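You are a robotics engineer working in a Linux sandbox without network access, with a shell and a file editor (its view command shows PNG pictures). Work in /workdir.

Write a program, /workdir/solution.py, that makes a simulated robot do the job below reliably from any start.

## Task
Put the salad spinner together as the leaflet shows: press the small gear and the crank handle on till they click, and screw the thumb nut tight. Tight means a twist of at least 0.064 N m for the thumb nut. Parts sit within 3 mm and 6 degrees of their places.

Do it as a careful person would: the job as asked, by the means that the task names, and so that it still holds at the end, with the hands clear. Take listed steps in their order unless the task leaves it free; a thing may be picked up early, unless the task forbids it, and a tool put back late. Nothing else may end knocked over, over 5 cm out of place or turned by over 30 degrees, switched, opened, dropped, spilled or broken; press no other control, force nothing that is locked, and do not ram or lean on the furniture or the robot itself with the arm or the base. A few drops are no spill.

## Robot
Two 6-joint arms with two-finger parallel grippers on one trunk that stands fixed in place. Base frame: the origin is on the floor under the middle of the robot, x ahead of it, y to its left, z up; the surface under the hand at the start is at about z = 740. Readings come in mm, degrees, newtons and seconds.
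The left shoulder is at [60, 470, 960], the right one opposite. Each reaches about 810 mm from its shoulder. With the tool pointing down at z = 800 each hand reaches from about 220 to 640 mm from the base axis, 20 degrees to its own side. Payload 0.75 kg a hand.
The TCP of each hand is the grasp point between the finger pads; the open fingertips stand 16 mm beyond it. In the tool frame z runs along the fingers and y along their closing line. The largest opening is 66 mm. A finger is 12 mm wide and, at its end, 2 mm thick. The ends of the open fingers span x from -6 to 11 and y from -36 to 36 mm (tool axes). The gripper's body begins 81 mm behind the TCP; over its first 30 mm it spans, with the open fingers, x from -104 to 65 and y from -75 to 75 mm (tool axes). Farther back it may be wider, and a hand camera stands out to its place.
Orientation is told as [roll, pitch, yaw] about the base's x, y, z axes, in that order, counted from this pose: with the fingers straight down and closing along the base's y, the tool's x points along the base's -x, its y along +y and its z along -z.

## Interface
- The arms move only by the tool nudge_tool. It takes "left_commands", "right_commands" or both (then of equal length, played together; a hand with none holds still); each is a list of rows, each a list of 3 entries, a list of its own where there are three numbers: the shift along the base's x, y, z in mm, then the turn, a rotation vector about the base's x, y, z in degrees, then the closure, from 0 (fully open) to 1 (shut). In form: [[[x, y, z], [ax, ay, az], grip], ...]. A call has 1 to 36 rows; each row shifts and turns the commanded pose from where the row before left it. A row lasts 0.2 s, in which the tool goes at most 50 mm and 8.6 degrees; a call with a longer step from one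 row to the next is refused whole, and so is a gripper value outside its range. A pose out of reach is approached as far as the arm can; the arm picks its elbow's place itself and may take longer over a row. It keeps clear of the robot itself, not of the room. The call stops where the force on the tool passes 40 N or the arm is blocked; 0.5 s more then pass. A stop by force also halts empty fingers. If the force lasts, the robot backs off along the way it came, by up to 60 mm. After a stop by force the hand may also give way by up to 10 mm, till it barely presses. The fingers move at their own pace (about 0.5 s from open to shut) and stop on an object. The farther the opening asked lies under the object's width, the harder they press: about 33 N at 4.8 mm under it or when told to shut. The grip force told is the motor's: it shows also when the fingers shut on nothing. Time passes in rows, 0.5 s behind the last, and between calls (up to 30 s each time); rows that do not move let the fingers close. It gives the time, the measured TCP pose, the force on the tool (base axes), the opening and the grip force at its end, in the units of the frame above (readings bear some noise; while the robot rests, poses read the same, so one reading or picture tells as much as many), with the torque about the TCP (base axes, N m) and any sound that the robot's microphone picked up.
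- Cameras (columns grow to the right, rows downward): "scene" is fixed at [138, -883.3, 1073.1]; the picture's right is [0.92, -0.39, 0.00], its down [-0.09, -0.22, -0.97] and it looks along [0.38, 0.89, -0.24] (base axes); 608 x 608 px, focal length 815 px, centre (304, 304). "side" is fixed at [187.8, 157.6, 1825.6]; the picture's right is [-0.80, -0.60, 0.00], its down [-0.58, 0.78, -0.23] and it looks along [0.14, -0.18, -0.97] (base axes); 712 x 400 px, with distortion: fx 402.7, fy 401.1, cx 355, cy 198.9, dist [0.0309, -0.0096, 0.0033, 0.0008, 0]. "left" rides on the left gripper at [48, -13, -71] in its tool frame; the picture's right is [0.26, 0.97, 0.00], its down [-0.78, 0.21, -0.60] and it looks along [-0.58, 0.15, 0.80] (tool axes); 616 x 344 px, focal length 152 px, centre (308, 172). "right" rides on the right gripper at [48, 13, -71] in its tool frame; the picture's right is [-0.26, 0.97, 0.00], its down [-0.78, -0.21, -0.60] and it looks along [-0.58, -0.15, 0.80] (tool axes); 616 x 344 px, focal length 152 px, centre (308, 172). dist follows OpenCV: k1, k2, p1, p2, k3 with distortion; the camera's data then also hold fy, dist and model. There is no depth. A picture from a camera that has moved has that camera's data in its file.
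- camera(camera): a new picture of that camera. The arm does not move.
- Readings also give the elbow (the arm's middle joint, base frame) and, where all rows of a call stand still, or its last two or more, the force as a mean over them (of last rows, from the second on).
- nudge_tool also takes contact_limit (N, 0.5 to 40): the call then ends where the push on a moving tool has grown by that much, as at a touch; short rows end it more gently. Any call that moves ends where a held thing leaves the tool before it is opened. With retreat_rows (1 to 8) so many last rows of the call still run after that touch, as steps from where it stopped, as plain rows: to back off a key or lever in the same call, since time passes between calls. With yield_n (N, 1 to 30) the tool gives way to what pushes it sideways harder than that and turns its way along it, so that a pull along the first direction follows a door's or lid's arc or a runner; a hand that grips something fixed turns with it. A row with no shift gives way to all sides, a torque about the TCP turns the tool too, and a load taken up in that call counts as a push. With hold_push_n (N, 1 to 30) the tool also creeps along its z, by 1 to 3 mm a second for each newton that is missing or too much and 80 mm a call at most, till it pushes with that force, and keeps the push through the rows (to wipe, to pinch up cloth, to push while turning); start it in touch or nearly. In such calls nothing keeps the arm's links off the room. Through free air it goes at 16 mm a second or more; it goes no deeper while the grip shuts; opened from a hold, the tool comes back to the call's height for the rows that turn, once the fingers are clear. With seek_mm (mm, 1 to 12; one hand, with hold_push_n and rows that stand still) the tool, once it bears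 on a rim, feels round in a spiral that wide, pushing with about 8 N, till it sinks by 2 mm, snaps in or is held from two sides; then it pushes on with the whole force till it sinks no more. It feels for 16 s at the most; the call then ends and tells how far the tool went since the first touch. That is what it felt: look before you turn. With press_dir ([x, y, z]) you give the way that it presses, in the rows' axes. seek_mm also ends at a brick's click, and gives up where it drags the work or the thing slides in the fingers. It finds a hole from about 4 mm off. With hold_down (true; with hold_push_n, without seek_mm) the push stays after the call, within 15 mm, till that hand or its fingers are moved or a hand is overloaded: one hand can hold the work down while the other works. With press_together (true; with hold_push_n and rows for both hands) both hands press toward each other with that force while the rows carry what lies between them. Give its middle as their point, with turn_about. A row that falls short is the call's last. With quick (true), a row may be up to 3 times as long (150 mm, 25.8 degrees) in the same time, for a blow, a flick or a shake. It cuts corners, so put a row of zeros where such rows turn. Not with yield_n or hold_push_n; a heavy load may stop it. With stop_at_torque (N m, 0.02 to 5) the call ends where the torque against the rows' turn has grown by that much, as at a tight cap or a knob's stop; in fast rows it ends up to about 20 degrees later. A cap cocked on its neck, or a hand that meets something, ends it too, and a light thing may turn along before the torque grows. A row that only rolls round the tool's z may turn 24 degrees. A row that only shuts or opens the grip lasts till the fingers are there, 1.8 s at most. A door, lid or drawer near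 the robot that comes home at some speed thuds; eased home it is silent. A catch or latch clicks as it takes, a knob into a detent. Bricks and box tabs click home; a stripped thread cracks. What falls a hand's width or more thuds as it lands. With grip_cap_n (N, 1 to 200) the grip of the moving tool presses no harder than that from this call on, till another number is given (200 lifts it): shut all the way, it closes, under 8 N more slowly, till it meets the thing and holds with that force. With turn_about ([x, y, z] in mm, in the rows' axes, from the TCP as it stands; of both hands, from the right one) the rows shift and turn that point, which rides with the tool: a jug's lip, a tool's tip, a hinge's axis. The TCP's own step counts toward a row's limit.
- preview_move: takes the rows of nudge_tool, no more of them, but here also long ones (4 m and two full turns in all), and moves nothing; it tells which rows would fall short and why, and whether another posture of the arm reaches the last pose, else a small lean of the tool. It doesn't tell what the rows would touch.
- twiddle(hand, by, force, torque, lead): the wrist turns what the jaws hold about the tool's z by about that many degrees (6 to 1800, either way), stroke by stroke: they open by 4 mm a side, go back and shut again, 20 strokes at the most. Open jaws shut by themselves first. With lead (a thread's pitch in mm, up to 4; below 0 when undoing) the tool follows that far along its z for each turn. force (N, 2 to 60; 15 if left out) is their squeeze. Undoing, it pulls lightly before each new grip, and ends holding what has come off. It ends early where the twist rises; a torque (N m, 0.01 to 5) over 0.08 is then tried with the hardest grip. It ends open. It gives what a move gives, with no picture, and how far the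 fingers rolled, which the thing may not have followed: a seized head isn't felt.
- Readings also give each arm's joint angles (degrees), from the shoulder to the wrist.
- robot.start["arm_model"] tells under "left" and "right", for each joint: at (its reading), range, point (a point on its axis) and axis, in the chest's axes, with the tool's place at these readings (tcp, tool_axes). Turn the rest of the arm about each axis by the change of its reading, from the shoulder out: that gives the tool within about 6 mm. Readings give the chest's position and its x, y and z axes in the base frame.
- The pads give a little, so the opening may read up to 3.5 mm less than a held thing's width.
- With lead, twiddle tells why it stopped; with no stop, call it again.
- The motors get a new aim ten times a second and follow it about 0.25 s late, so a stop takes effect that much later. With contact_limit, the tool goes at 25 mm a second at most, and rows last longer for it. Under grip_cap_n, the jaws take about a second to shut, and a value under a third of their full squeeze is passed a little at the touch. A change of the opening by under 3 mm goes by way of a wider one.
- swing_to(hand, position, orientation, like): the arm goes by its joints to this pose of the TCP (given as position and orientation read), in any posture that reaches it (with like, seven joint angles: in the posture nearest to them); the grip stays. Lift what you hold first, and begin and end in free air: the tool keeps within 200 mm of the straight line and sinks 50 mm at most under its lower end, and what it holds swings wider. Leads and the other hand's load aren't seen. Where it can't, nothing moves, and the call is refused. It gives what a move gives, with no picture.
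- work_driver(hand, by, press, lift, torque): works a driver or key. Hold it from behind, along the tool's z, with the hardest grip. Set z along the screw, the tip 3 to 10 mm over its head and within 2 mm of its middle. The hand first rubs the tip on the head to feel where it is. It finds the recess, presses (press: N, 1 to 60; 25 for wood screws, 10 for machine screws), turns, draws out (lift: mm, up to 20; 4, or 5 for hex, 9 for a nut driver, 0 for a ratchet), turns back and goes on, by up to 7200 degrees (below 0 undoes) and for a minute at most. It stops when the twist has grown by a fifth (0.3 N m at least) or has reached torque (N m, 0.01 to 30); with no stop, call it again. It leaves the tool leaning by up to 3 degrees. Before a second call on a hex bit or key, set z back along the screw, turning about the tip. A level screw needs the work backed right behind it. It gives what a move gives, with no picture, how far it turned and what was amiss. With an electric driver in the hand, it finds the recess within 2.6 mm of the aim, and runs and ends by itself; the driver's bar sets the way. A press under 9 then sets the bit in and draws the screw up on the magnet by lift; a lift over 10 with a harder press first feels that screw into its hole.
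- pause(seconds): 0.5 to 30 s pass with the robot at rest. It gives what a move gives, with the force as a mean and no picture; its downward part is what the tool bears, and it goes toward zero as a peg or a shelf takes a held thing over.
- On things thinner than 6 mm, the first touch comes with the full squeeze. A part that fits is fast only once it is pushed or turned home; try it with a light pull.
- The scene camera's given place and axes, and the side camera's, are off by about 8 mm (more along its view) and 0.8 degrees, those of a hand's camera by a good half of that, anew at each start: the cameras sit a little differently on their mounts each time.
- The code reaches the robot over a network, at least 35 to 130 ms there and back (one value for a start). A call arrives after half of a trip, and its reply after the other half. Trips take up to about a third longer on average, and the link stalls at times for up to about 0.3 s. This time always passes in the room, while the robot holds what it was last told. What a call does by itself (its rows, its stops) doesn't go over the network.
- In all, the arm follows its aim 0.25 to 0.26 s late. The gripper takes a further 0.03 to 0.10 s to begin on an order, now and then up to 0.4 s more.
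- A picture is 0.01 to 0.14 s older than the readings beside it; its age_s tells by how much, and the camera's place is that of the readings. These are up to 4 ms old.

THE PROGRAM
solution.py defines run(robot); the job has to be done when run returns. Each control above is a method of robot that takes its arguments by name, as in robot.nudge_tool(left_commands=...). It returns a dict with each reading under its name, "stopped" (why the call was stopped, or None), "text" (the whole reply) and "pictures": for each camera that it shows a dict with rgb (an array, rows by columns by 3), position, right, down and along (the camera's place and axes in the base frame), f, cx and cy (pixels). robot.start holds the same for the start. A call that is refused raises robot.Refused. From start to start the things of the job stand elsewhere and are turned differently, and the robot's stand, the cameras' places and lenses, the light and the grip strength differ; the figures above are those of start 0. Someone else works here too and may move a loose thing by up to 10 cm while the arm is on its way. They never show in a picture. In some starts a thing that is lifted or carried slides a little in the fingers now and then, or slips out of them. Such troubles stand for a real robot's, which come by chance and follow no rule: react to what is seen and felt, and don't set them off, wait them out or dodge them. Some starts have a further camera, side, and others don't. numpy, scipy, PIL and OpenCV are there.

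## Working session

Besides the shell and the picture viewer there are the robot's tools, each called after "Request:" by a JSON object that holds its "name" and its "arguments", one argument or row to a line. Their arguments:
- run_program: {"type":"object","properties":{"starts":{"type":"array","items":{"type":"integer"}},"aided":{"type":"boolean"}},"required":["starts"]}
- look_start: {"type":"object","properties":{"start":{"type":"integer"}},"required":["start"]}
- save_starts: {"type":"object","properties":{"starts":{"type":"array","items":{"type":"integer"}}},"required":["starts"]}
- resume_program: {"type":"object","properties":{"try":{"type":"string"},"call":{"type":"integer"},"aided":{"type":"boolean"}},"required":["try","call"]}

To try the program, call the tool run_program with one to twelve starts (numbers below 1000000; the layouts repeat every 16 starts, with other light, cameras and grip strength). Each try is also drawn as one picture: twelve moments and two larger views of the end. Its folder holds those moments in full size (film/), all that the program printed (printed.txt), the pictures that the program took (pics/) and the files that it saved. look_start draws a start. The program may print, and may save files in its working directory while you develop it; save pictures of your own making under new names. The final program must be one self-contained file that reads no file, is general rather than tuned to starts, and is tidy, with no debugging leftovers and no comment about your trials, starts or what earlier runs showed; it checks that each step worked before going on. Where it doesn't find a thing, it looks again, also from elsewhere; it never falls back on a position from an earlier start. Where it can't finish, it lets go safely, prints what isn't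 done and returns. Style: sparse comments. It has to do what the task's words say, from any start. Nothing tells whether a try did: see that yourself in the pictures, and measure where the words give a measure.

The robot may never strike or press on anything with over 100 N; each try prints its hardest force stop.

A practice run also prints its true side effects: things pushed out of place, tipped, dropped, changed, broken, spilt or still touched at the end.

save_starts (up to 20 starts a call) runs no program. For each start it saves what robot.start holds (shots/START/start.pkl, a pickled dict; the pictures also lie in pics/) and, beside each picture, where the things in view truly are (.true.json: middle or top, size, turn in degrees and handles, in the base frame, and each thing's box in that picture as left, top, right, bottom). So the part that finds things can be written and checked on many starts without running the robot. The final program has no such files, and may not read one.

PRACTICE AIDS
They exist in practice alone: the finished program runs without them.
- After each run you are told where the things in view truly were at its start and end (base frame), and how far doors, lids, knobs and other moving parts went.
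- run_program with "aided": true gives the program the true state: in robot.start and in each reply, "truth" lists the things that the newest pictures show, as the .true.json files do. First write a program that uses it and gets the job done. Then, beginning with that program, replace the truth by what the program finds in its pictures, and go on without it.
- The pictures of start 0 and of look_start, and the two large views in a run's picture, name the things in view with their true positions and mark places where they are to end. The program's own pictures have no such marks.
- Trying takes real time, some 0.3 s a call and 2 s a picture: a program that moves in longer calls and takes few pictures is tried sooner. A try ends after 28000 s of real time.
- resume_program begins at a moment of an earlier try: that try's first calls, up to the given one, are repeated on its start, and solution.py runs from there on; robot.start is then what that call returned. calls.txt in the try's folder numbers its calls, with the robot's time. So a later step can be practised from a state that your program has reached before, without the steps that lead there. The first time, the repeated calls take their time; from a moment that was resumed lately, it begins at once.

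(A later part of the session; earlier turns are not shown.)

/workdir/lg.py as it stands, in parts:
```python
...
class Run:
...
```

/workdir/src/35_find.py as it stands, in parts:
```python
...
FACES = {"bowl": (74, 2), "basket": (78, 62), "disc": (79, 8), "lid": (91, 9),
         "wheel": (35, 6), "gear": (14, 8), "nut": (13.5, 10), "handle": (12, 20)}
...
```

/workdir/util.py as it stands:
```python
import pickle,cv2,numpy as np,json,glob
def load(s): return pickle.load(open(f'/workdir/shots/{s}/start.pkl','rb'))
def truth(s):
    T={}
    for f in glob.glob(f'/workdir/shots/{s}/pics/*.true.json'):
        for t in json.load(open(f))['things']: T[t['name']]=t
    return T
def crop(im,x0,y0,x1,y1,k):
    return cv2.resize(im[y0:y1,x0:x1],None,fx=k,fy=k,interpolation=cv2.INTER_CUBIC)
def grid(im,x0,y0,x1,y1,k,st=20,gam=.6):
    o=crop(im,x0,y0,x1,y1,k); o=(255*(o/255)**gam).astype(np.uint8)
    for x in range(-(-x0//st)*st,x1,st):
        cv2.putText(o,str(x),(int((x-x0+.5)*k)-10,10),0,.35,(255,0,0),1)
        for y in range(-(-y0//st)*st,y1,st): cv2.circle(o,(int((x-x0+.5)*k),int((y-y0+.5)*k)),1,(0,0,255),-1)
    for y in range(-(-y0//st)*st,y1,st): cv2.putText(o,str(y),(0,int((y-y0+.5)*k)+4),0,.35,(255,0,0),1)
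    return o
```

View /workdir/start0/pics/000_scene.png

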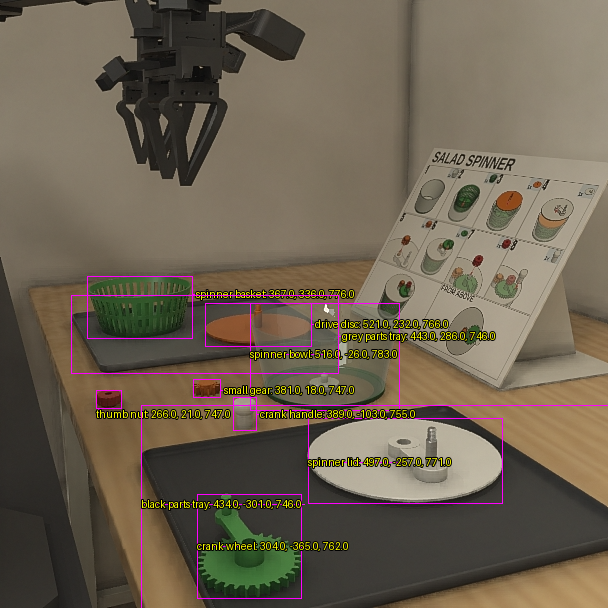

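```bash
cd /workdir && cat t21.py; cat runs/014*/printed.txt | cut -c1-260; cat runs/015*/printed.txt | cut -c1-220; ls runs; cat runs/025*/printed.txt | cut -c1-200 | head -50
```

```text
from dev import *
ims=[]
for s in range(16):
    T=truth(s); im=np.full((330,560,3),255,np.uint8); k=.42
    P=lambda x,y:(int(280-y*k),int(330-(x-100)*k))
    for side in SIDE:
        for r,c in ((570,(0,160,0)),(610,(0,160,255))): cv2.circle(im,P(*shoulder(side)[:2]),int(r*k),c,1,cv2.LINE_AA)
    for n,t in T.items():
        x,y=t['centre'][:2]; w=n.split()[1]
        if 'tray' in n:
            sz=t['size']; R=spin(t['yaw']); c=[P(*(np.array([x,y,0])+R@[a*sz[0]/2,b*sz[1]/2,0])[:2]) for a,b in ((1,1),(1,-1),(-1,-1),(-1,1))]
            cv2.polylines(im,[np.array(c)],True,(80,80,80),1,cv2.LINE_AA)
        elif w in FACES:
            r=88 if w=='bowl' else FACES[w][0]
            c=np.array([x,y,0.])
            if w=='wheel': c=c-9.9*toward(t['yaw']); cv2.line(im,P(*c[:2]),P(*(c+57*toward(t['yaw']))[:2]),(0,120,0),2)
            if w=='lid': cv2.circle(im,P(*(c+49.5*toward(t['yaw']))[:2]),3,(0,0,0),-1)
            col=dict(bowl=(255,0,0),basket=(0,160,0),disc=(0,128,255),lid=(150,150,150),wheel=(0,120,0),gear=(0,128,255),nut=(0,0,255),handle=(255,0,255))[w]
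            cv2.circle(im,P(*c[:2]),int(r*k),col,2 if r>30 else -1,cv2.LINE_AA)
    cv2.putText(im,str(s),(5,20),0,.7,(0,0,0),2); cv2.rectangle(im,(0,0),(559,329),(0,0,0),1); ims.append(im[40:])
sheet(ims,3)
bowl [421.15 -34.59 743.39] tilt [ 0.28 -0.24] yaw -0.0 s0.91/186 true [420.0, -29.0] z[740.0, 826.0] yaw83.0 tilt0
basket [432.66 283.   745.14] tilt [-0.2  0.3] yaw -0.0 s0.98/146 true [429.0, 288.0] z[744.0, 808.0] yaw-89.0 tilt0
disc [587.3  180.6  744.95] tilt [-0.11 -0.19] yaw 0.0 s1.00/106 true [584.0, 187.0] z[744.0, 788.0] yaw-89.0 tilt0
lid [ 550.68 -315.85  745.58] tilt [-0.04  0.31] yaw -90.0 s1.00/158 true [552.0, -310.0] z[744.0, 798.0] yaw-90.0 tilt0
wheel [ 377.23 -440.08  743.51] tilt [-0.02 -0.01] yaw 148.0 s0.65/108 true [372.0, -429.0] z[744.0, 781.0] yaw149.0 tilt0
gear [ 305.04 -173.64  741.51] tilt [-0.01  0.02] yaw 3.7 s0.72/46 true [306.0, -170.0] z[740.0, 754.0] yaw-55.0 tilt0
nut [ 421.12 -305.81  741.77] tilt [-0.01 -0.02] yaw 0.0 s1.00/23 true [422.0, -301.0] z[744.0, 758.0] yaw-22.0 tilt0
handle [ 334.38 -267.88  742.56] tilt [-0.01 -0.02] yaw 0.0 s0.96/26 true [334.0, -263.0] z[744.0, 774.0] yaw-91.0 tilt0
left [ 0.12  0.04 -0.15  1.28 -1.43 -0.39] [1.18 1.14 1.12] [ 0.58 -0.09  0.27]
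right [-0.63 -0.05  0.21 -0.21  0.16  2.  ] [0.95 0.95 0.96] [-0.17  0.04 -0.22]
== survey at call 25 clock 45.6 pics 10
true [384.0, 3.0] z[740.0, 826.0] yaw86.0 tilt0
== bowl at call 43 clock 80.2 pics 11
target [385.19  -1.38 743.88] tilt [-1.08  0.28] yaw -0.0 s0.98/255 true [384.0, 3.0] z[740.0, 826.0] yaw86.0 tilt0
held 3 24.6 [ 4.24 -0.   29.36] [432.41 285.06 767.41] tilt [-0.67  0.32] yaw 0.0 s0.00/0 true [430.0, 289.0] z[768.0, 833.0] yaw-89.0 tilt0
meas [386.53  -2.2  849.52] tilt [ 0.23 -0.65] yaw -29.2 s0.34/112 24.6 [ 3.32  0.13 29.38] true [385.0, 2.0] z[849.0, 915.0] yaw-118.0 tilt1
low [385.57  -2.11 772.56] tilt [-0.18  0.02] yaw -28.9 s0.00/0 true [385.0, 2.0] z[773.0, 838.0] yaw-117.0 tilt0
aim [386.21  -3.87 772.  ] tilt [-0.69 -0.46] yaw -28.6 s0.00/0 true [386.0, 1.0] z[772.0, 838.0] yaw-117.0 tilt0
dip [384.09  -0.93 763.25] tilt [-0.03  0.  ] yaw -28.5 s0.00/0 true [384.0, 3.0] z[763.0, 829.0] yaw-117.0 tilt0
push 5.167386143406702 [384.45  -1.32 748.16] tilt [-0.27 -0.19] yaw -28.8 s0.00/0 true [384.0, 3.0] z[749.0, 813.0] yaw-117.0 tilt0
after [383.81   0.1  749.18] tilt [1.87 0.47] yaw 0.0 s0.94/181 true [384.0, 3.0] z[749.0, 813.0] yaw-117.0 tilt0
== basket at call 80 clock 123.6 pics 15
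target [383.43   0.43 749.25] tilt [1.86 1.01] yaw 0.0 s0.98/176 true [384.0, 3.0] z[749.0, 813.0] yaw-117.0 tilt0
held 3 11.1 [ 4.43  0.   25.96] [586.5  181.46 767.84] tilt [-0.02 -0.19] yaw -0.2 s0.00/0 true [584.0, 187.0] z[768.0, 812.0] yaw-89.0 tilt0
meas [379.27   3.26 852.88] tilt [0.25 0.52] yaw -26.8 s0.92/98 11.1 [ 4.19  0.13 26.72] true [379.0, 7.0] z[853.0, 898.0] yaw-115.0 tilt0
low [383.26   0.9  818.93] tilt [0.06 0.11] yaw -26.7 s0.00/0 true [383.0, 5.0] z[819.0, 864.0] yaw-115.0 tilt0
aim [383.62   0.45 815.83] tilt [-0.07 -0.22] yaw -26.7 s0.00/0 true [383.0, 4.0] z[816.0, 862.0] yaw-115.0 tilt0
dip [383.59   0.29 813.42] tilt [ 0.01 -0.17] yaw -26.7 s0.00/0 true [383.0, 4.0] z[813.0, 859.0] yaw-115.0 tilt0
push 5.349110328550751 [383.94  -0.34 806.35] tilt [-0.32 -0.4 ] yaw -26.7 s0.00/0 true [383.0, 4.0] z[806.0, 852.0] yaw-115.0 tilt0
after [383.17  -1.27 806.56] tilt [0.2  0.04] yaw 0.0 s1.00/181 true [383.0, 3.0] z[807.0, 851.0] yaw-115.0 tilt0
== disc at call 113 clock 158.0 pics 19
target [386.3   -2.02 807.03] tilt [0.12 0.06] yaw 0.0 s0.96/162 true [383.0, 3.0] z[807.0, 851.0] yaw-115.0 tilt0
held 5 29.5 [ 4.55  0.   25.92] [ 552.13 -317.27  764.13] tilt [0.24 0.42] yaw -89.7 s0.00/0 true [552.0, -310.0] z[764.0, 820.0] yaw-89.0 tilt0
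meas [386.73  -4.39 877.76] tilt [-2.07 -0.53] yaw -124.4 s0.74/100 29.5 [ 4.87  0.04 25.97] true [382.0, 2.0] z[871.0, 937.0] yaw-124.0 tilt3
low [384.92  -2.17 858.05] tilt [0.19 0.1 ] yaw -124.8 s0.00/0 true [381.0, 4.0] z[856.0, 912.0] yaw-124.0 tilt0
aim [387.13  -1.01 855.13] tilt [ 0.36 -0.37] yaw -125.2 s0.00/0 true [383.0, 4.0] z[853.0, 910.0] yaw-125.0 tilt1
dip [387.1   -3.14 846.1 ] tilt [-0.55 -0.12] yaw -125.1 s0.00/0 true [383.0, 3.0] z[843.0, 902.0] yaw-125.0 tilt1
push 6.373473974407148 [386.38  -2.6  820.56] tilt [0.28 0.05] yaw -124.7 s0.00/0 true [383.0, 3.0] z[820.0, 874.0] yaw-124.0 tilt0
after [385.3   -1.97 820.65] tilt [ 0.36 -0.22] yaw -126.0 s0.89/167 true [382.0, 3.0] z[820.0, 874.0] yaw-124.0 tilt0
== lid at call 148 clock 200.1 pics 23
held 30.9 [ 3.49  0.   17.72] [ 308.83 -170.14  764.18] tilt [ 0.19 -0.05] yaw 3.5 s0.00/0 true [306.0, -167.0] z[765.0, 778.0] yaw-55.0 tilt0
held [ 3.8  -0.44 18.26] [383.21  -3.1  887.91] tilt [-4.04  3.7 ] yaw 69.8 s0.89/76 true [378.0, 2.0] z[888.0, 903.0] yaw11.0 tilt1
   lid [384.98  -1.77 820.85] tilt [ 0.59 -0.16] yaw -126.0 s1.00/152 peg [384.49  -1.89 851.84] 0.8888888888888888 8
held [ 3.55 -0.57 18.77] [393.79   7.53 884.6 ] tilt [ 1.24 -0.76] yaw 69.0 s0.96/80 true [388.0, 11.0] z[884.0, 901.0] yaw10.0 tilt4
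   lid [384.98  -2.38 820.58] tilt [ 0.51 -0.08] yaw -126.0 s0.83/119 peg [384.96  -3.17 851.58] 0.5925925925925926 16
held [ 3.46 -0.58 18.69] [400.02  17.87 864.42] tilt [ 1.39 -1.06] yaw 68.8 s0.94/80 true [394.0, 22.0] z[864.0, 880.0] yaw9.0 tilt3
   lid [384.71  -1.87 820.8 ] tilt [0.55 0.04] yaw -126.0 s0.73/104 peg [385.11  -2.87 851.8 ] 0.47058823529411764 16
held [ 3.52 -0.46 18.36] [360.51 -34.86 874.27] tilt [ 1.71 -1.45] yaw 68.1 s0.80/67 true [355.0, -31.0] z[874.0, 889.0] yaw9.0 tilt3
   lid [386.88  -5.78 826.1 ] tilt [0.39 0.1 ] yaw -126.0 s0.67/122 peg [386.93  -5.99 857.1 ] 0.0 0
== hover at call 20 clock 221.5 pics 5
low [385.12  -3.46 856.68] tilt [-0.02  0.1 ] yaw 68.5 s0.00/0 true [380.0, 1.0] z[857.0, 871.0] yaw9.0 tilt1
aim [385.56  -1.85 856.27] tilt [ 0.04 -0.54] yaw 68.9 s0.00/0 true [380.0, 2.0] z[857.0, 871.0] yaw9.0 tilt2
== aimed at call 26 clock 227.3 pics 5
dip [384.98  -4.13 850.12] tilt [-0.79 -0.34] yaw 69.0 s0.00/0 [-5.  -6.4  2.6] true [380.0, 0.0] z[850.0, 865.0] yaw9.0 tilt2
    [386.87  -3.56 846.59] tilt [-0.21 -0.37] yaw 68 [1.9 2.6 2.3] true [382.0, 1.0] z[847.0, 862.0] yaw9.0 tilt2 true [383.0, 1.0] z[
    [386.16  -4.32 841.51] tilt [-0.41 -0.12] yaw 68 [-1.1 -1.7  4.4] true [381.0, 0.0] z[842.0, 856.0] yaw9.0 tilt1 true [382.0, 0.0] z[
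   [30] heard: snap
    [387.09  -2.37 840.38] tilt [ 0.09 -0.45] yaw 68 [ 4.7  5.8 12.4] true [382.0, 2.0] z[841.0, 855.0] yaw9.0 tilt1 true [382.0, 1.0] z[
    [387.38  -2.22 840.37] tilt [ 0.23 -0.43] yaw 68 [ 4.6  5.4 11.2] true [382.0, 2.0] z[841.0, 855.0] yaw9.0 tilt1 true [382.0, 1.0] z[
    [387.39  -2.4  840.27] tilt [ 0.31 -0.49] yaw 68 [ 0.4  0.  13.5] true [382.0, 2.0] z[841.0, 855.0] yaw9.0 tilt1 true [382.0, 1.0] z[
    [387.1   -2.77 840.26] tilt [ 0.39 -0.54] yaw 68 [ 2.2  2.7 16. ] true [382.0, 1.0] z[841.0, 855.0] yaw9.0 tilt1 true [382.0, 1.0] z[
    [387.2   -2.67 840.16] tilt [ 0.39 -0.54] yaw 68 [-3.9 -5.4 18.3] true [382.0, 1.0] z[841.0, 855.0] yaw9.0 tilt1 true [382.0, 1.0] z[
    [387.92  -2.75 840.06] tilt [ 0.47 -0.6 ] yaw 68 [ 1.3  1.  23.7] true [383.0, 1.0] z[841.0, 855.0] yaw9.0 tilt0 true [382.0, 1.0] z[
    [387.8   -2.78 839.96] tilt [ 0.39 -0.54] yaw 68 [ 2.1  1.3 27. ] true [383.0, 1.0] z[841.0, 855.0] yaw9.0 tilt0 true [382.0, 1.0] z[
    [386.23  -5.23 827.63] tilt [-0.68  0.19] yaw 68 [-0.2 -2.1 23. ] true [382.0, 0.0] z[841.0, 855.0] yaw8.0 tilt0 true [382.0, 0.0] z[
    [386.3   -5.41 827.73] tilt [-0.62  0.28] yaw 68 [5.6 8.9 2.9] true [382.0, 0.0] z[841.0, 855.0] yaw8.0 tilt0 true [382.0, 0.0] z[
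left -10.190044408672179
[-0.26 -0.52  6.39]
after [387.17  -3.25 839.58] tilt [-0.05 -0.04] yaw 7.8 s0.82/64 true [382.0, 1.0] z[841.0, 855.0] yaw9.0 tilt0 true [382.0, 2.0] z[820.0, 874.0] yaw-128.0 tilt0
== gear at call 44 clock 243.2 pics 7
002_start13
003_start0
004_start0
005_start0
006_start0
006_start5
007_start0
008_start0
009_start12
009_start13
009_start15
009_start2
010_start4
011_start4
012_start4
013_start4
014_start4
015_start4
016_start4
017_start4
018_start4
019_start4
020_start4
021_start4
022_start4
023_start4
024_start4
025_start4
026_start4
start  [  0.37   0.5  873.47] tilt [-0.66  0.67] q6 -2 F [-0.8 -2.2  5.5] T -0.01 w 25.9 26.6 [355.0, -37.0] z[871.0, 885.0] yaw9.0 tilt0 [384.0, 4.0]  yaw-125.0 tilt0 333.7
relax  [  0.97   0.69 874.57] tilt [-0.63  0.54] q6 -2 F [-5.9 -7.1 -4. ] T -0.01 w 25.9 26.4 [355.0, -37.0] z[872.0, 886.0] yaw9.0 tilt0 [385.0, 4.0]  yaw-125.0 tilt0 334.6
turn   [  0.4    2.11 877.87] tilt [-0.84  0.45] q6 150 F [ 0.4  0.5 -0.9] T -0.04 w 25.6 16.9 [355.0, -35.0] z[875.0, 889.0] yaw-143.0 tilt1 [386.0, 4.0]  yaw-128.0 tilt1 337.2
open   [  0.31   2.61 878.67] tilt [-0.84  0.45] q6 150 F [-6.2 -7.7 -1.6] T 0.04 w 36.1 0.0 [354.0, -37.0] z[870.0, 884.0] yaw-143.0 tilt0 [385.0, 3.0]  yaw-128.0 tilt0 338.4
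dip    [  0.29   1.4  866.2 ] tilt [-1.8   0.94] q6 150 F [ 0.   0.5 -0.6] T 0.0 w 36.1 0.0 [354.0, -37.0] z[870.0, 884.0] yaw-143.0 tilt0 [385.0, 3.0]  yaw-128.0 tilt0 340.1
back   [  1.88   0.78 867.1 ] tilt [-1.55  1.13] q6 -150 F [ 0.8 -0.4 -0.7] T -0.04 w 36.1 0.1 [354.0, -37.0] z[870.0, 884.0] yaw-143.0 tilt0 [385.0, 3.0]  yaw-128.0 tilt0 343.6
== s0 at call 7 clock 345.0 pics 0
turn   [  0.49   1.7  865.9 ] tilt [-1.61  0.82] q6 150 F [-1.4 -1.8 -2.9] T 0.01 w 26.1 12.4 [355.0, -39.0] z[869.0, 884.0] yaw-81.0 tilt1 [387.0, 1.0]  yaw-128.0 tilt1 349.0
open   [  0.69   1.59 866.1 ] tilt [-1.62  0.72] q6 150 F [ 2.   3.3 -0.1] T 0.01 w 36.2 0.0 [355.0, -38.0] z[869.0, 883.0] yaw-81.0 tilt0 [387.0, 2.0]  yaw-128.0 tilt0 350.2
dip    [  1.3    1.99 868.19] tilt [-1.34  0.49] q6 150 F [5.6 8.7 0.8] T 0.0 w 36.2 0.0 [355.0, -38.0] z[869.0, 883.0] yaw-81.0 tilt0 [387.0, 2.0]  yaw-128.0 tilt0 351.9
back   [  3.29   1.38 872.89] tilt [-1.38  0.76] q6 -150 F [-4.1 -6.3 -2. ] T 0.01 w 36.2 0.1 [355.0, -38.0] z[869.0, 883.0] yaw-81.0 tilt0 [387.0, 2.0]  yaw-128.0 tilt0 355.3
== s1 at call 13 clock 357.0 pics 0
turn   [  0.32   3.4  871.58] tilt [-1.04  0.46] q6 150 F [-0.7 -0.8 -0.2] T 0.04 w 25.8 13.0 [355.0, -37.0] z[868.0, 883.0] yaw-20.0 tilt0 [388.0, 2.0]  yaw-130.0 tilt0 361.4
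open   [  1.     2.09 871.59] tilt [-1.26  0.28] q6 150 F [0.  1.2 0. ] T -0.01 w 36.2 0.1 [355.0, -37.0] z[868.0, 882.0] yaw-20.0 tilt0 [388.0, 2.0]  yaw-130.0 tilt0 362.6
back   [  2.51   2.69 874.57] tilt [-0.85  0.56] q6 -150 F [ 0.5  0.8 -0.7] T -0.02 w 36.2 0.0 [355.0, -37.0] z[868.0, 882.0] yaw-20.0 tilt0 [388.0, 2.0]  yaw-130.0 tilt0 366.1
== s2 at call 17 clock 367.8 pics 0
turn   [  0.21   2.9  873.77] tilt [-0.84  0.45] q6 150 F [-0.9  0.1 -1. ] T 0.0 w 25.9 13.3 [355.0, -37.0] z[867.0, 882.0] yaw40.0 tilt1 [388.0, 2.0]  yaw-131.0 tilt1 372.4
open   [  1.6    2.09 873.78] tilt [-0.94  0.46] q6 150 F [-0.4 -0.6 -0.2] T 0.04 w 35.9 0.0 [355.0, -36.0] z[867.0, 881.0] yaw40.0 tilt0 [388.0, 2.0]  yaw-131.0 tilt0 373.7
dip    [  1.98   0.98 867.09] tilt [-1.53  0.61] q6 150 F [1.8 2.9 0.2] T 0.03 w 35.9 0.0 [355.0, -36.0] z[867.0, 881.0] yaw40.0 tilt0 [388.0, 2.0]  yaw-131.0 tilt0 375.4
back   [  3.16  -0.03 867.49] tilt [-1.51  0.81] q6 -150 F [-1.3 -2.6 -0.6] T -0.02 w 35.9 0.1 [355.0, -36.0] z[867.0, 881.0] yaw40.0 tilt0 [388.0, 2.0]  yaw-131.0 tilt0 378.8
== s3 at call 23 clock 380.2 pics 0
turn   [  1.39   1.39 869.29] tilt [-1.43  0.7 ] q6 150 F [-4.7 -6.  -0.7] T -0.02 w 26.2 15.8 [356.0, -37.0] z[868.0, 883.0] yaw102.0 tilt2 [389.0, 1.0]  yaw-130.0 tilt2 384.9
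open   [  0.58   0.8  869.2 ] tilt [-1.61  0.91] q6 150 F [-4.8 -6.6 -1.6] T 0.0 w 36.1 0.0 [356.0, -37.0] z[866.0, 880.0] yaw102.0 tilt0 [389.0, 2.0]  yaw-130.0 tilt0 387.0
back   [  2.27   0.08 869.89] tilt [-1.46  0.95] q6 -149 F [-5.  -8.  -1.5] T 0.02 w 36.1 0.1 [356.0, -37.0] z[866.0, 880.0] yaw102.0 tilt0 [389.0, 2.0]  yaw-130.0 tilt0 390.4
== s4 at call 27 clock 391.9 pics 0
turn   [  0.79   1.69 869.79] tilt [-1.34  0.49] q6 150 F [-5.  -7.3 -0.7] T 0.04 w 25.8 15.8 [355.0, -37.0] z[866.0, 880.0] yaw162.0 tilt1 [389.0, 1.0]  yaw-130.0 tilt1 398.5
open   [  0.29   1.   870.1 ] tilt [-1.63  0.71] q6 150 F [-4.  -6.6 -2.9] T 0.04 w 36.1 0.0 [356.0, -37.0] z[865.0, 879.0] yaw162.0 tilt0 [388.0, 2.0]  yaw-130.0 tilt0 400.6
back   [  2.99   1.88 871.38] tilt [-1.16  0.53] q6 -150 F [-4.1 -6.4 -0.7] T -0.01 w 36.1 0.0 [356.0, -37.0] z[865.0, 879.0] yaw162.0 tilt0 [388.0, 2.0]  yaw-130.0 tilt0 404.1
== s5 at call 31 clock 405.5 pics 0
turn   [  0.91   3.   871.18] tilt [-0.93  0.56] q6 150 F [-4.8 -6.8 -0.1] T 0.02 w 25.8 16.3 [355.0, -37.0] z[864.0, 879.0] yaw-138.0 tilt1 [389.0, 2.0]  yaw-131.0 tilt1 414.1
open   [  0.3    2.5  871.09] tilt [-1.22  0.78] q6 150 F [-2.9 -4.4 -1.5] T -0.01 w 36.0 0.1 [355.0, -37.0] z[864.0, 878.0] yaw-138.0 tilt0 [388.0, 2.0]  yaw-130.0 tilt0 416.6
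back   [  1.49   1.59 869.88] tilt [-1.16  0.53] q6 -149 F [-1.9 -3.1 -1.1] T 0.04 w 36.0 0.1 [355.0, -37.0] z[864.0, 878.0] yaw-138.0 tilt0 [388.0, 2.0]  yaw-130.0 tilt0 420.2
== s6 at call 35 clock 421.6 pics 0
   [36] stopped in row 23 (right hand): the torque grew by the amount asked; the commanded pose is now the measured one
turn   [ -2.37   4.33 870.09] tilt [-1.24  0.65] q6 70 F [-5.  -7.2  0.1] T -0.05 w 26.2 12.4 [353.0, -34.0] z[864.0, 878.0] yaw1.0 tilt0 [388.0, 2.0]  yaw-134.0 tilt0 427.0
rest   [ -2.37   4.23 870.19] tilt [-1.24  0.65] q6 70 F [-4.6 -7.1 -0.3] T -0.05 w 26.2 13.0 [353.0, -34.0] z[864.0, 878.0] yaw1.0 tilt0 [388.0, 2.0]  yaw-134.0 tilt0 428.1
rest   [ -2.27   4.33 870.29] tilt [-1.24  0.65] q6 70 F [-4.8 -4.9 -0.1] T 0.0 w 26.2 12.8 [353.0, -34.0] z[864.0, 878.0] yaw1.0 tilt0 [388.0, 2.0]  yaw-134.0 tilt0 429.3
rest   [ -2.27   4.33 870.29] tilt [-1.24  0.65] q6 70 F [-3.7 -5.3  0.6] T -0.03 w 26.2 13.0 [353.0, -34.0] z[864.0, 878.0] yaw2.0 tilt0 [388.0, 3.0]  yaw-134.0 tilt0 430.4
rest   [ -2.16   4.43 870.39] tilt [-1.24  0.65] q6 70 F [-4.2 -4.7  0.9] T -0.02 w 26.2 12.7 [353.0, -34.0] z[864.0, 878.0] yaw2.0 tilt0 [388.0, 3.0]  yaw-134.0 tilt0 431.5
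== tight at call 41 clock 431.5 pics 1
```

```bash
cd /workdir && python3 t21.py && cp v/a.png v/layouts.png && python3 -c "
from dev import *
im=cv2.imread('start0/pics/000_scene.png'); 
import os
print(os.listdir('shots/0/pics'))
im=load(0)['pictures']['scene']['rgb'][...,::-1]
cv2.imwrite('v/b.png',cv2.resize(im[140:400,340:608],None,fx=4,fy=4,interpolation=cv2.INTER_CUBIC))
"; cat runs/026*/printed.txt | tail -40 | cut -c1-250
```

```text
['000_scene.png', '000_left.json', '000_left.png', '000_side.true.json', '000_scene.json', '000_scene.true.json', '000_right.true.json', '000_right.png', '000_left.true.json', '000_side.json', '000_right.json', '000_side.png']
start  [  0.54   0.38 867.89] q6 65.6 F [-2.4 -4.8  0.7] T 0.01 w 26.0 15.5 [353.0, -35.0] z[864.0, 878.0] yaw5.0 tilt1 [388.0, 2.0]  yaw-133.0 tilt1 ] yaw-134.0 tilt1 [388.0, 3.0]  yaw87.0 tilt0
turn   [  0.45   1.48 866.88] q6 67.6 F [3.  6.  1.1] T 0.06 w 26.0 15.8 [353.0, -34.0] z[863.0, 877.0] yaw3.0 tilt0 [389.0, 2.0]  yaw-135.0 tilt0 ] yaw-136.0 tilt0 [388.0, 3.0]  yaw87.0 tilt0
turn   [ -1.13   2.1  867.29] q6 70.8 F [-4.  -3.2 -0.6] T 0.05 w 26.0 15.8 [352.0, -33.0] z[864.0, 878.0] yaw0.0 tilt0 [389.0, 1.0]  yaw-137.0 tilt0 ] yaw-139.0 tilt0 [388.0, 3.0]  yaw87.0 tilt0
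turn   [ -2.32   3.01 867.39] q6 73.4 F [-1.8 -1.   0.3] T 0.11 w 26.0 16.2 [350.0, -32.0] z[864.0, 878.0] yaw-3.0 tilt0 [389.0, 1.0]  yaw-139.0 tilt0 ] yaw-140.0 tilt0 [388.0, 3.0]  yaw87.0 tilt0
turn   [ -2.52   3.11 867.39] q6 76.3 F [ 0.8  1.4 -0.2] T 0.15 w 26.0 15.6 [350.0, -32.0] z[864.0, 878.0] yaw-5.0 tilt0 [389.0, 1.0]  yaw-139.0 tilt0 ] yaw-141.0 tilt0 [388.0, 3.0]  yaw87.0 tilt0
turn   [ -3.7    4.03 867.59] q6 78.9 F [-1.4  1.  -0.2] T 0.22 w 26.0 15.4 [349.0, -31.0] z[864.0, 878.0] yaw-8.0 tilt1 [389.0, 0.0]  yaw-142.0 tilt0 ] yaw-143.0 tilt0 [389.0, 2.0]  yaw86.0 tilt0
turn   [ -3.8    4.33 867.69] q6 82.1 F [-0.6  0.1  0.4] T 0.17 w 26.0 15.3 [349.0, -31.0] z[864.0, 878.0] yaw-11.0 tilt1 [391.0, -2.0]  yaw-145.0 tilt1 ] yaw-147.0 tilt1 [390.0, 0.0]  yaw84.0 tilt0
turn   [ -3.19   4.62 867.59] q6 85.5 F [2.2 4.9 0.9] T 0.15 w 26.0 16.0 [350.0, -31.0] z[864.0, 878.0] yaw-14.0 tilt1 [393.0, -4.0]  yaw-148.0 tilt1 ] yaw-150.0 tilt1 [393.0, -2.0]  yaw81.0 tilt0
turn   [ -3.19   4.62 867.58] q6 88.6 F [0.  1.  0.4] T 0.14 w 26.0 15.4 [350.0, -31.0] z[864.0, 878.0] yaw-17.0 tilt1 [394.0, -6.0]  yaw-151.0 tilt1 ] yaw-153.0 tilt1 [395.0, -4.0]  yaw79.0 tilt0
open   [  0.66   1.78 867.48] q6 89.3 F [-0.5  0.1 -0.1] T 0.0 w 35.9 0.0 [351.0, -30.0] z[863.0, 877.0] yaw-17.0 tilt0 [395.0, -6.0]  yaw-151.0 tilt0 ] yaw-154.0 tilt0 [395.0, -4.0]  yaw79.0 tilt0
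grip   [ -0.54   1.71 871.49] q6 -31.6 F [-4.9 -6.8 -0.1] T 0.0 w 25.9 27.0 [352.0, -31.0] z[863.0, 877.0] yaw-15.0 tilt0 [396.0, -5.0]  yaw-149.0 tilt0 ] yaw-152.0 tilt0 [395.0, -4.0]  yaw79.0 tilt0
turn   [ -1.73   2.72 871.49] q6 -29.7 F [-3.3 -3.9  0.3] T 0.17 w 25.8 27.3 [351.0, -30.0] z[863.0, 877.0] yaw-17.0 tilt0 [396.0, -6.0]  yaw-151.0 tilt0 ] yaw-154.0 tilt0 [395.0, -4.0]  yaw79.0 tilt0
turn   [ -2.61   3.93 871.38] q6 -27.0 F [-1.1  0.3  2.1] T 0.16 w 25.8 26.3 [350.0, -29.0] z[863.0, 877.0] yaw-20.0 tilt0 [396.0, -6.0]  yaw-154.0 tilt0 ] yaw-157.0 tilt0 [396.0, -4.0]  yaw78.0 tilt0
turn   [ -2.49   5.53 871.28] q6 -24.9 F [2.  4.3 3.4] T 0.31 w 25.8 26.8 [351.0, -27.0] z[863.0, 877.0] yaw-22.0 tilt0 [397.0, -6.0]  yaw-155.0 tilt0 ] yaw-160.0 tilt0 [396.0, -5.0]  yaw77.0 tilt0
turn   [ -2.69   5.63 871.28] q6 -20.9 F [-0.8  0.3 -0.4] T 0.11 w 25.8 26.8 [351.0, -27.0] z[863.0, 877.0] yaw-26.0 tilt0 [398.0, -9.0]  yaw-160.0 tilt0 ] yaw-164.0 tilt0 [399.0, -8.0]  yaw74.0 tilt0
turn   [ -1.6    5.22 871.58] q6 -17.8 F [-3.8 -4.8 -0.1] T 0.12 w 25.8 27.5 [352.0, -28.0] z[863.0, 877.0] yaw-29.0 tilt0 [400.0, -12.0 ] yaw-163.0 tilt0 ] yaw-167.0 tilt0 [401.0, -11.0 ] yaw71.0 tilt0
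turn   [ -0.71   4.81 871.68] q6 -14.9 F [-2.  -2.8 -0.1] T 0.11 w 25.8 26.8 [353.0, -28.0] z[863.0, 878.0] yaw-32.0 tilt0 [402.0, -15.0 ] yaw-166.0 tilt0 ] yaw-170.0 tilt0 [403.0, -14.0 ] yaw68.0 tilt0
turn   [  0.48   4.1  871.88] q6 -11.5 F [1.1 2.5 1.4] T 0.07 w 25.8 27.4 [354.0, -29.0] z[863.0, 878.0] yaw-36.0 tilt1 [404.0, -19.0 ] yaw-169.0 tilt1 ] yaw-174.0 tilt1 [406.0, -17.0 ] yaw64.0 tilt1
turn   [  1.98   4.38 871.27] q6 -8.3 F [3.  5.1 3.6] T 0.04 w 25.8 26.8 [356.0, -29.0] z[863.0, 877.0] yaw-39.0 tilt0 [406.0, -22.0 ] yaw-173.0 tilt0 ] yaw-177.0 tilt0 [408.0, -21.0 ] yaw61.0 tilt0
turn   [  2.48   4.18 871.17] q6 -6.2 F [6.1 6.2 4.2] T 0.27 w 25.8 26.6 [356.0, -29.0] z[863.0, 877.0] yaw-41.0 tilt0 [407.0, -24.0 ] yaw-175.0 tilt0 ] yaw-179.0 tilt0 [408.0, -22.0 ] yaw59.0 tilt0
turn   [  2.68   4.38 871.07] q6 -3.9 F [ 7.1 10.   5.7] T 0.36 w 25.8 26.9 [357.0, -28.0] z[863.0, 877.0] yaw-42.0 tilt0 [407.0, -24.0 ] yaw-175.0 tilt0 ] yaw-180.0 tilt0 [408.0, -23.0 ] yaw59.0 tilt0
turn   [  2.19   4.78 871.07] q6 -0.4 F [6.6 9.1 8. ] T 0.29 w 25.9 27.8 [357.0, -28.0] z[863.0, 877.0] yaw-43.0 tilt0 [407.0, -25.0 ] yaw-176.0 tilt0 ] yaw179.0 tilt0 [408.0, -23.0 ] yaw59.0 tilt0
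turn   [  1.49   4.79 871.17] q6 3.4 F [3.9 5.5 6.9] T 0.15 w 25.1 27.0 [357.0, -27.0] z[863.0, 877.0] yaw-43.0 tilt0 [408.0, -24.0 ] yaw-177.0 tilt0 ] yaw178.0 tilt0 [408.0, -23.0 ] yaw59.0 tilt0
open   [  1.29   5.19 871.07] q6 3.4 F [3.  6.4 1.2] T 0.03 w 35.6 0.1 [357.0, -27.0] z[863.0, 877.0] yaw-43.0 tilt0 [408.0, -24.0 ] yaw-177.0 tilt0 ] yaw178.0 tilt0 [408.0, -23.0 ] yaw59.0 tilt0
back   [ -0.35   1.01 871.29] q6 -35.4 F [-5.6 -7.4 -1.5] T -0.02 w 35.6 0.1 [357.0, -27.0] z[863.0, 877.0] yaw-43.0 tilt0 [408.0, -24.0 ] yaw-177.0 tilt0 ] yaw178.0 tilt0 [408.0, -23.0 ] yaw59.0 tilt0
   [27] fingers rolled: 0.0
   [27] strokes: 1
   [27] stopped: the grip shut on nothing
twid   [ -2.45   1.03 871.59] q6 -3.1 F [-0.3  1.4  1.9] T 0.04 w 0.0 6.8 [358.0, -18.0] z[863.0, 877.0] yaw-50.0 tilt0 [409.0, -22.0 ] yaw176.0 tilt0 ] yaw165.0 tilt0 [409.0, -24.0 ] yaw58.0 tilt0
end    [ -2.45   1.03 871.59] q6 -3.1 F [-0.3  1.4  1.9] T 0.04 w 0.0 6.8 [358.0, -18.0] z[863.0, 877.0] yaw-50.0 tilt0 [409.0, -22.0 ] yaw176.0 tilt0 ] yaw165.0 tilt0 [409.0, -24.0 ] yaw58.0 tilt0
```

View /workdir/v/layouts.png

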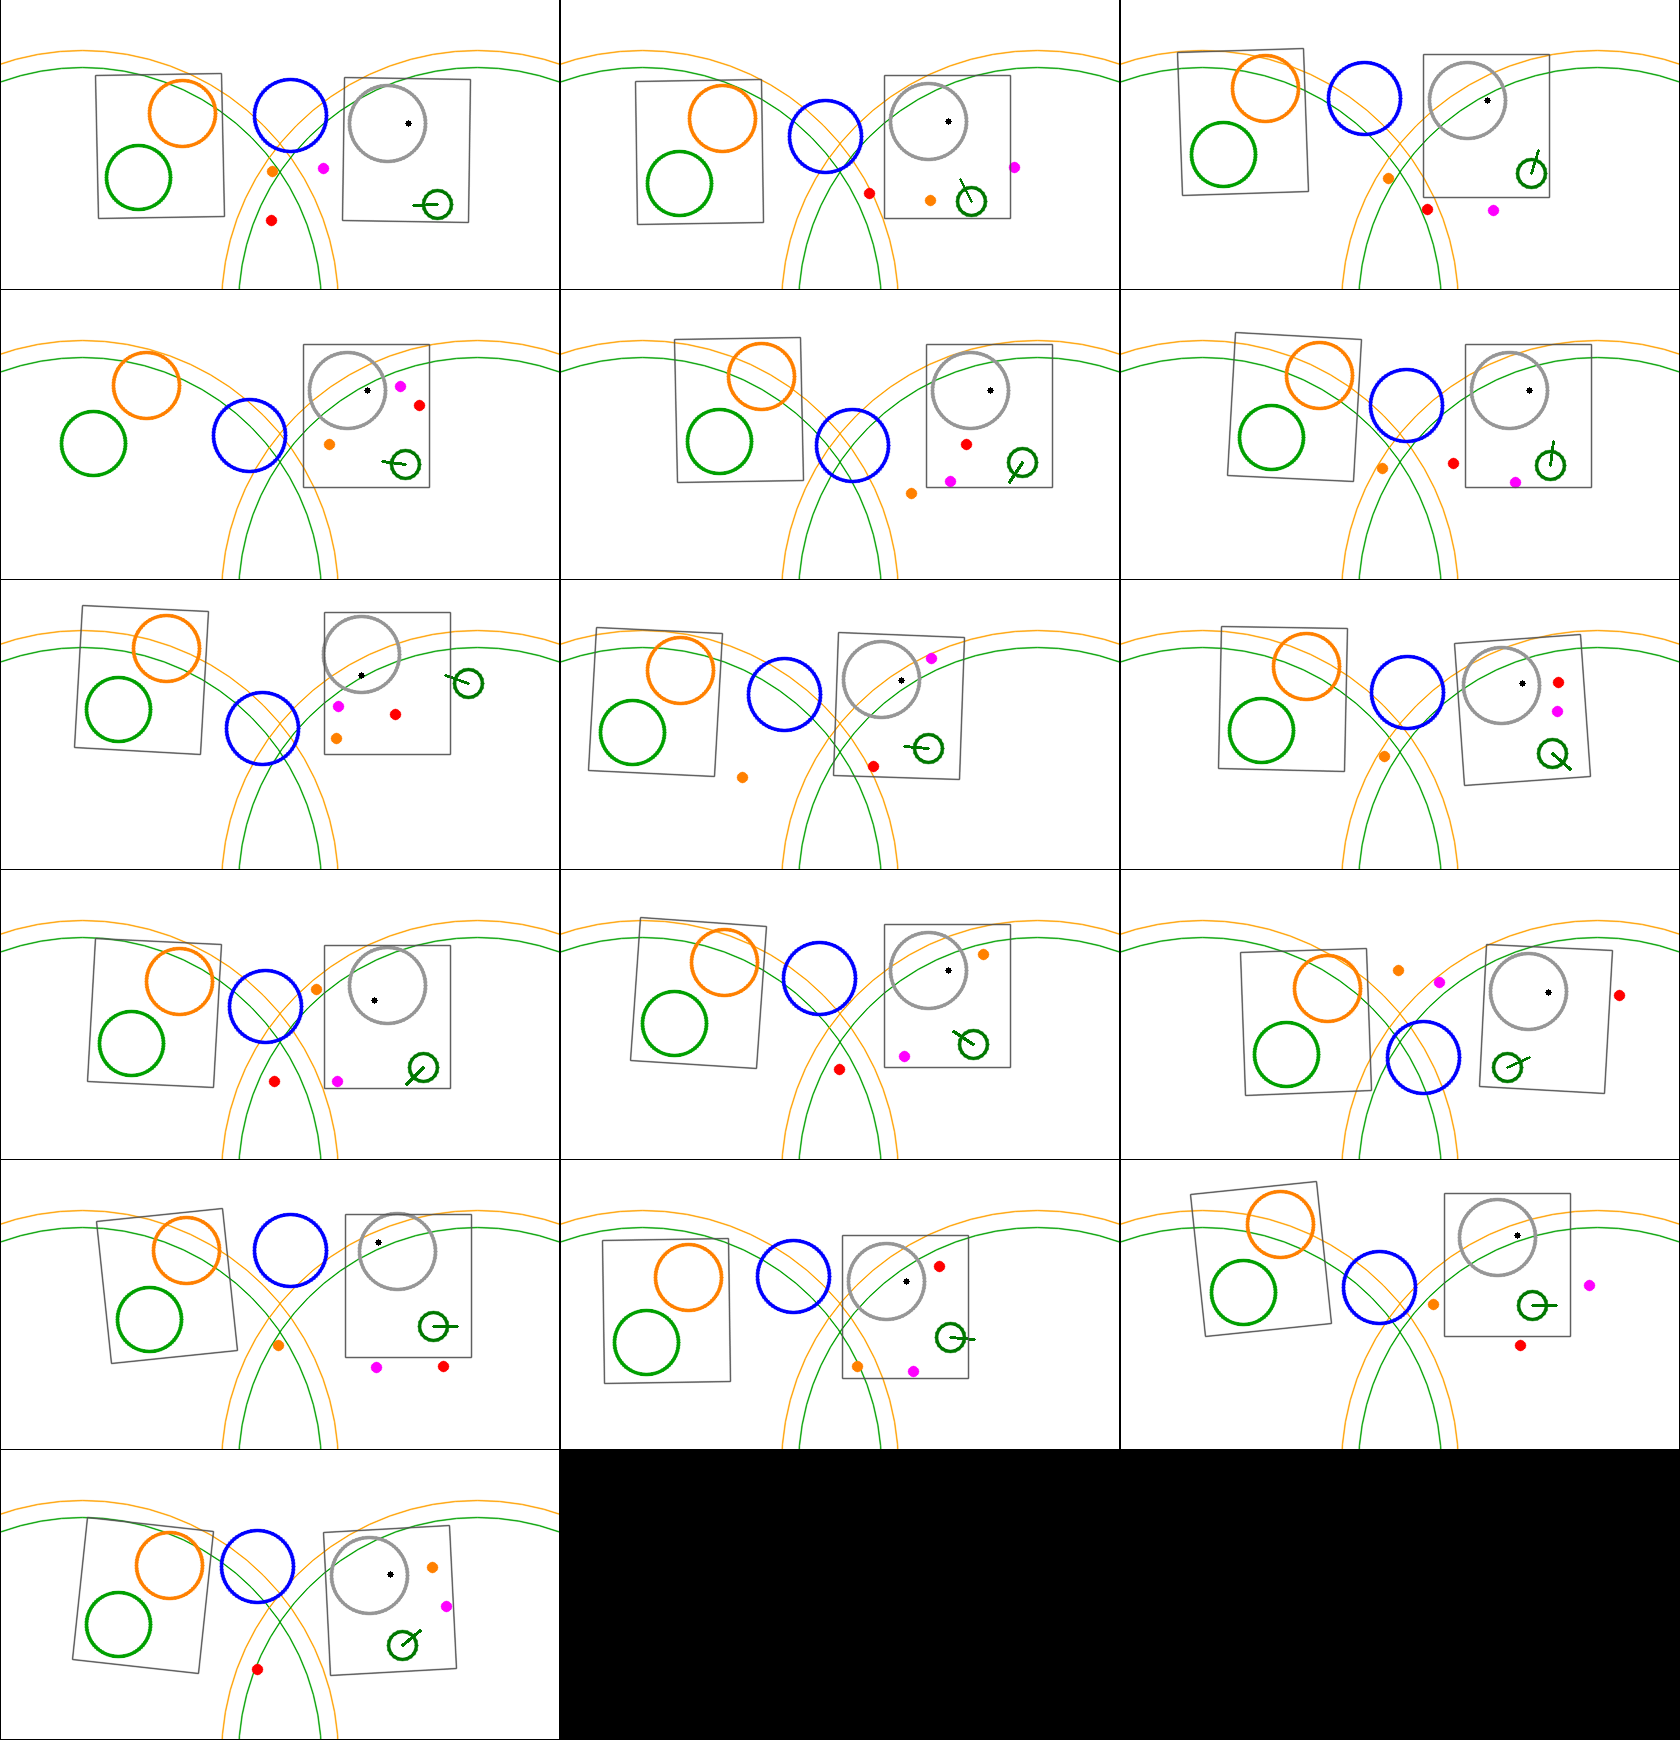

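View /workdir/v/b.png

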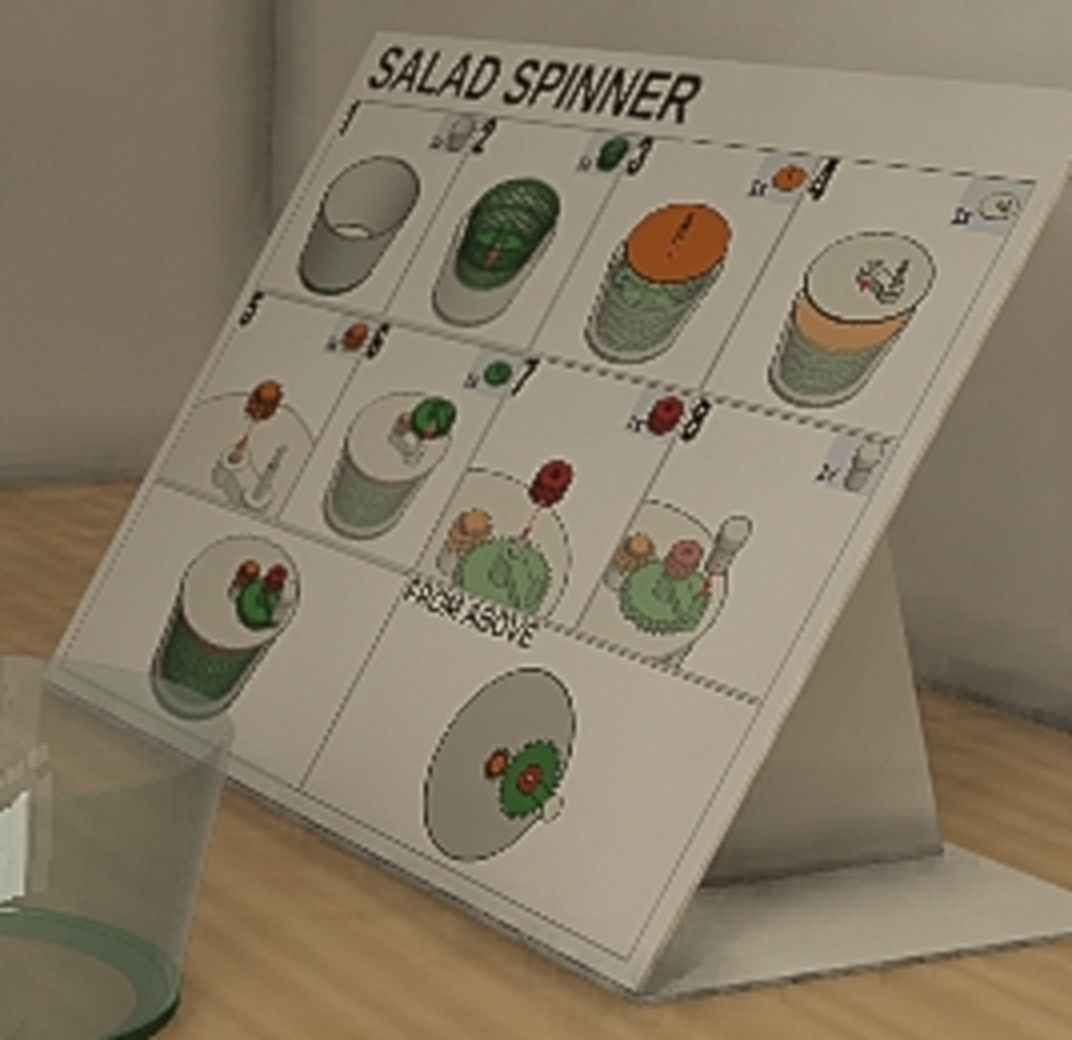

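```bash
cd /workdir && cut -c1-230 runs/013*/printed.txt | head -40; ls runs/013*; grep -il "someone\|moved" runs/*/*.txt; python3 - <<'E'
from lg import *
r=Run('013'); last=None
for i,(n,k,x) in enumerate(r.log):
    for t in x.get('truth',[]):
        if 'bowl' in t['name']:
            c=tuple(t['centre'][:2])
            if c!=last: print(i+1,n,x.get('clock'),c,x.get('left_position'),x.get('right_position'),x.get('left_gripper_width'))
            last=c
E
```

```text
joint 4 step -0.1 rows 1 lever 3.5
   -0.24 -0.24 -0.28 -0.29 -0.27 -0.30 -0.05 -0.05 0.37 0.42 0.42 0.83 0.79 0.79 0.79 0.79 0.97 1.20 1.18 1.17 1.17 1.17 1.75 1.75
   2.03 2.32 2.53 3.93 4.13 5.53 5.58 5.68 5.88 5.97 6.17 6.08 6.28 6.28 6.38 6.38 5.97 7.02 7.23 7.34 7.34 7.44 7.21 7.31
   -0.30 -0.30 -0.30 -0.30 -0.30 -0.30 -0.60 -0.60 -1.00 -1.10 -1.10 -1.50 -1.50 -1.50 -1.50 -1.50 -1.50 -2.00 -2.00 -2.00 -2.00 -2.00 -2.60 -2.60
joint 3 step 0.1 rows 1 lever 3.3
   0.00 -0.02 -0.00 0.30 0.30 0.30 0.53 0.55 0.61 0.67 1.36 1.36 1.36 1.34 1.36 1.36 1.62 1.68 1.95 1.95 1.98 1.98 2.00 2.64
   0.00 0.06 0.14 1.60 1.54 1.39 1.20 1.20 1.26 1.47 1.16 1.16 1.16 1.28 1.31 1.31 1.70 1.72 2.23 2.23 2.46 2.46 2.48 2.50
   0.00 0.00 0.00 0.30 0.30 0.30 0.50 0.50 0.50 0.50 1.20 1.20 1.20 1.20 1.20 1.20 1.50 1.50 1.70 1.70 1.70 1.70 1.70 2.40
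joint 0 step 0.04 rows 1 lever 9.2
   0.00 0.00 0.00 0.00 0.01 0.02 0.09 0.09 0.09 0.23 0.47 0.47 0.48 0.48 0.48 0.59 0.59 0.60 0.60 0.61 0.69 0.69 0.70 0.71
   0.00 0.00 0.00 0.30 0.23 0.28 0.24 0.24 0.28 0.24 0.41 0.54 0.61 0.61 0.61 0.57 0.57 0.63 0.66 0.58 0.69 0.69 0.75 1.17
   0.00 0.00 0.00 0.00 0.00 0.00 0.00 0.10 0.10 0.20 0.50 0.50 0.50 0.50 0.50 0.60 0.70 0.70 0.70 0.70 0.80 0.80 0.80 0.80
joint 2 step 0.1 rows 1 lever 7.1
   0.01 0.02 0.21 0.33 0.35 0.35 0.54 0.58 0.75 0.76 1.10 1.14 1.18 1.18 1.24 1.26 1.52 1.55 1.56 1.82 2.00 2.18 2.20 2.20
   0.09 0.08 0.55 0.92 1.00 0.91 0.83 0.86 1.05 0.99 1.13 1.20 1.06 0.77 0.80 0.82 0.73 0.75 0.82 1.03 0.99 1.08 1.10 1.10
   0.00 0.00 0.20 0.50 0.50 0.50 0.70 0.70 0.90 0.90 1.20 1.30 1.30 1.30 1.40 1.40 1.70 1.70 1.70 2.00 2.20 2.40 2.40 2.40
joint 1 step 0.05 rows 1 lever 9.2
   0.00 0.11 0.12 0.14 0.14 0.15 0.15 0.16 0.29 0.29 0.29 0.29 0.29 0.31 0.33 0.34 0.34 0.35 0.36 0.38 0.65 0.65 0.66 0.67
   0.14 0.89 1.01 1.13 1.20 1.32 1.32 1.44 2.09 2.15 2.15 2.15 1.79 2.26 2.30 2.28 2.35 2.34 2.33 2.29 3.23 3.15 2.65 2.63
   0.00 0.00 0.00 0.00 0.00 0.00 0.00 0.00 0.00 0.00 0.00 0.00 0.00 0.00 0.00 0.00 0.00 0.00 0.00 0.00 0.30 0.30 0.30 0.40
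joint 4 step 0.1 rows 4 lever 3.5
   0.04 0.08 0.12 0.60 0.77 1.17 1.20 1.20 1.36 1.40 1.89 2.19 2.29 2.31 2.46 2.54 3.11 3.23 3.23 3.44 3.46 3.61 3.78 3.78
   0.52 0.81 0.90 0.99 1.71 3.37 3.47 3.47 3.99 4.00 5.17 4.91 4.82 4.83 5.35 5.37 6.04 5.86 5.76 5.78 5.69 6.11 5.84 5.74
   0.00 0.00 0.00 0.40 0.40 0.40 0.40 0.40 0.40 0.40 0.50 0.80 0.90 1.00 1.00 1.00 1.30 1.40 1.40 1.60 1.70 1.70 1.80 1.90
joint 2 step 0.1 rows 4 lever 7.0
   0.28 0.44 0.56 0.55 0.65 0.83 0.88 1.11 1.09 1.31 1.30 1.30 1.30 1.33 1.31 1.43 1.56 1.81 1.83 1.84 1.93 2.25 2.27 2.31
   0.33 0.96 1.26 1.46 1.41 1.43 1.26 2.15 2.13 2.28 2.11 2.11 2.19 2.29 2.33 2.38 2.14 2.53 2.78 2.85 2.78 3.11 3.27 3.98
   0.30 0.50 0.50 0.50 0.60 0.80 0.90 1.10 1.10 1.30 1.40 1.40 1.40 1.40 1.40 1.50 1.70 1.90 1.90 2.00 2.10 2.40 2.40 2.40
joint 5 step 0.1 rows 1 lever 0.0
   0.00 0.00 0.00 0.00 0.00 0.00 0.00 0.00 0.00 0.00 0.00 0.00 0.00 0.00 0.00 0.00 0.00 0.00 0.00 0.00 0.00 0.00 0.00 0.00
   0.10 0.14 0.24 0.24 0.24 0.33 0.30 0.41 0.41 0.44 0.54 0.49 0.62 0.62 0.30 0.41 0.54 0.58 0.66 0.66 1.10 1.10 1.43 1.43
   0.00 0.00 0.40 0.40 0.40 0.40 0.40 0.80 0.80 0.80 0.80 1.10 1.10 1.10 1.20 1.50 1.50 1.50 1.50 1.70 1.80 1.80 1.80 1.80
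calls.txt
film
film.png
log.pkl
pics
printed.txt
solution.py
```

```bash
cd /workdir && python3 - <<'E'
from dev import *
for s in range(16):
    T=truth(s); print(s,[(n,t['centre'][:2],t['size'][:2],t['yaw']) for n,t in T.items() if n.split()[1] not in FACES or 'tray' in n])
print(json.dumps(truth(0)['crank wheel']))
print(json.dumps(truth(0)['crank handle']))
E
```

```text
0 [('black parts tray', [434.0, -301.0], [300.0, 340.0], -91.0), ('grey parts tray', [443.0, 286.0], [300.0, 340.0], -89.0)]
1 [('grey parts tray', [429.0, 334.0], [300.0, 340.0], -89.0), ('black parts tray', [440.0, -255.0], [300.0, 340.0], -90.0)]
2 [('black parts tray', [490.0, -205.0], [300.0, 340.0], -90.0), ('grey parts tray', [500.0, 373.0], [300.0, 340.0], -88.0)]
3 [('black parts tray', [490.0, -205.0], [300.0, 340.0], -90.0)]Traceback (most recent call last):
  File "<stdin>", line 3, in <module>
KeyError: 'size'
```

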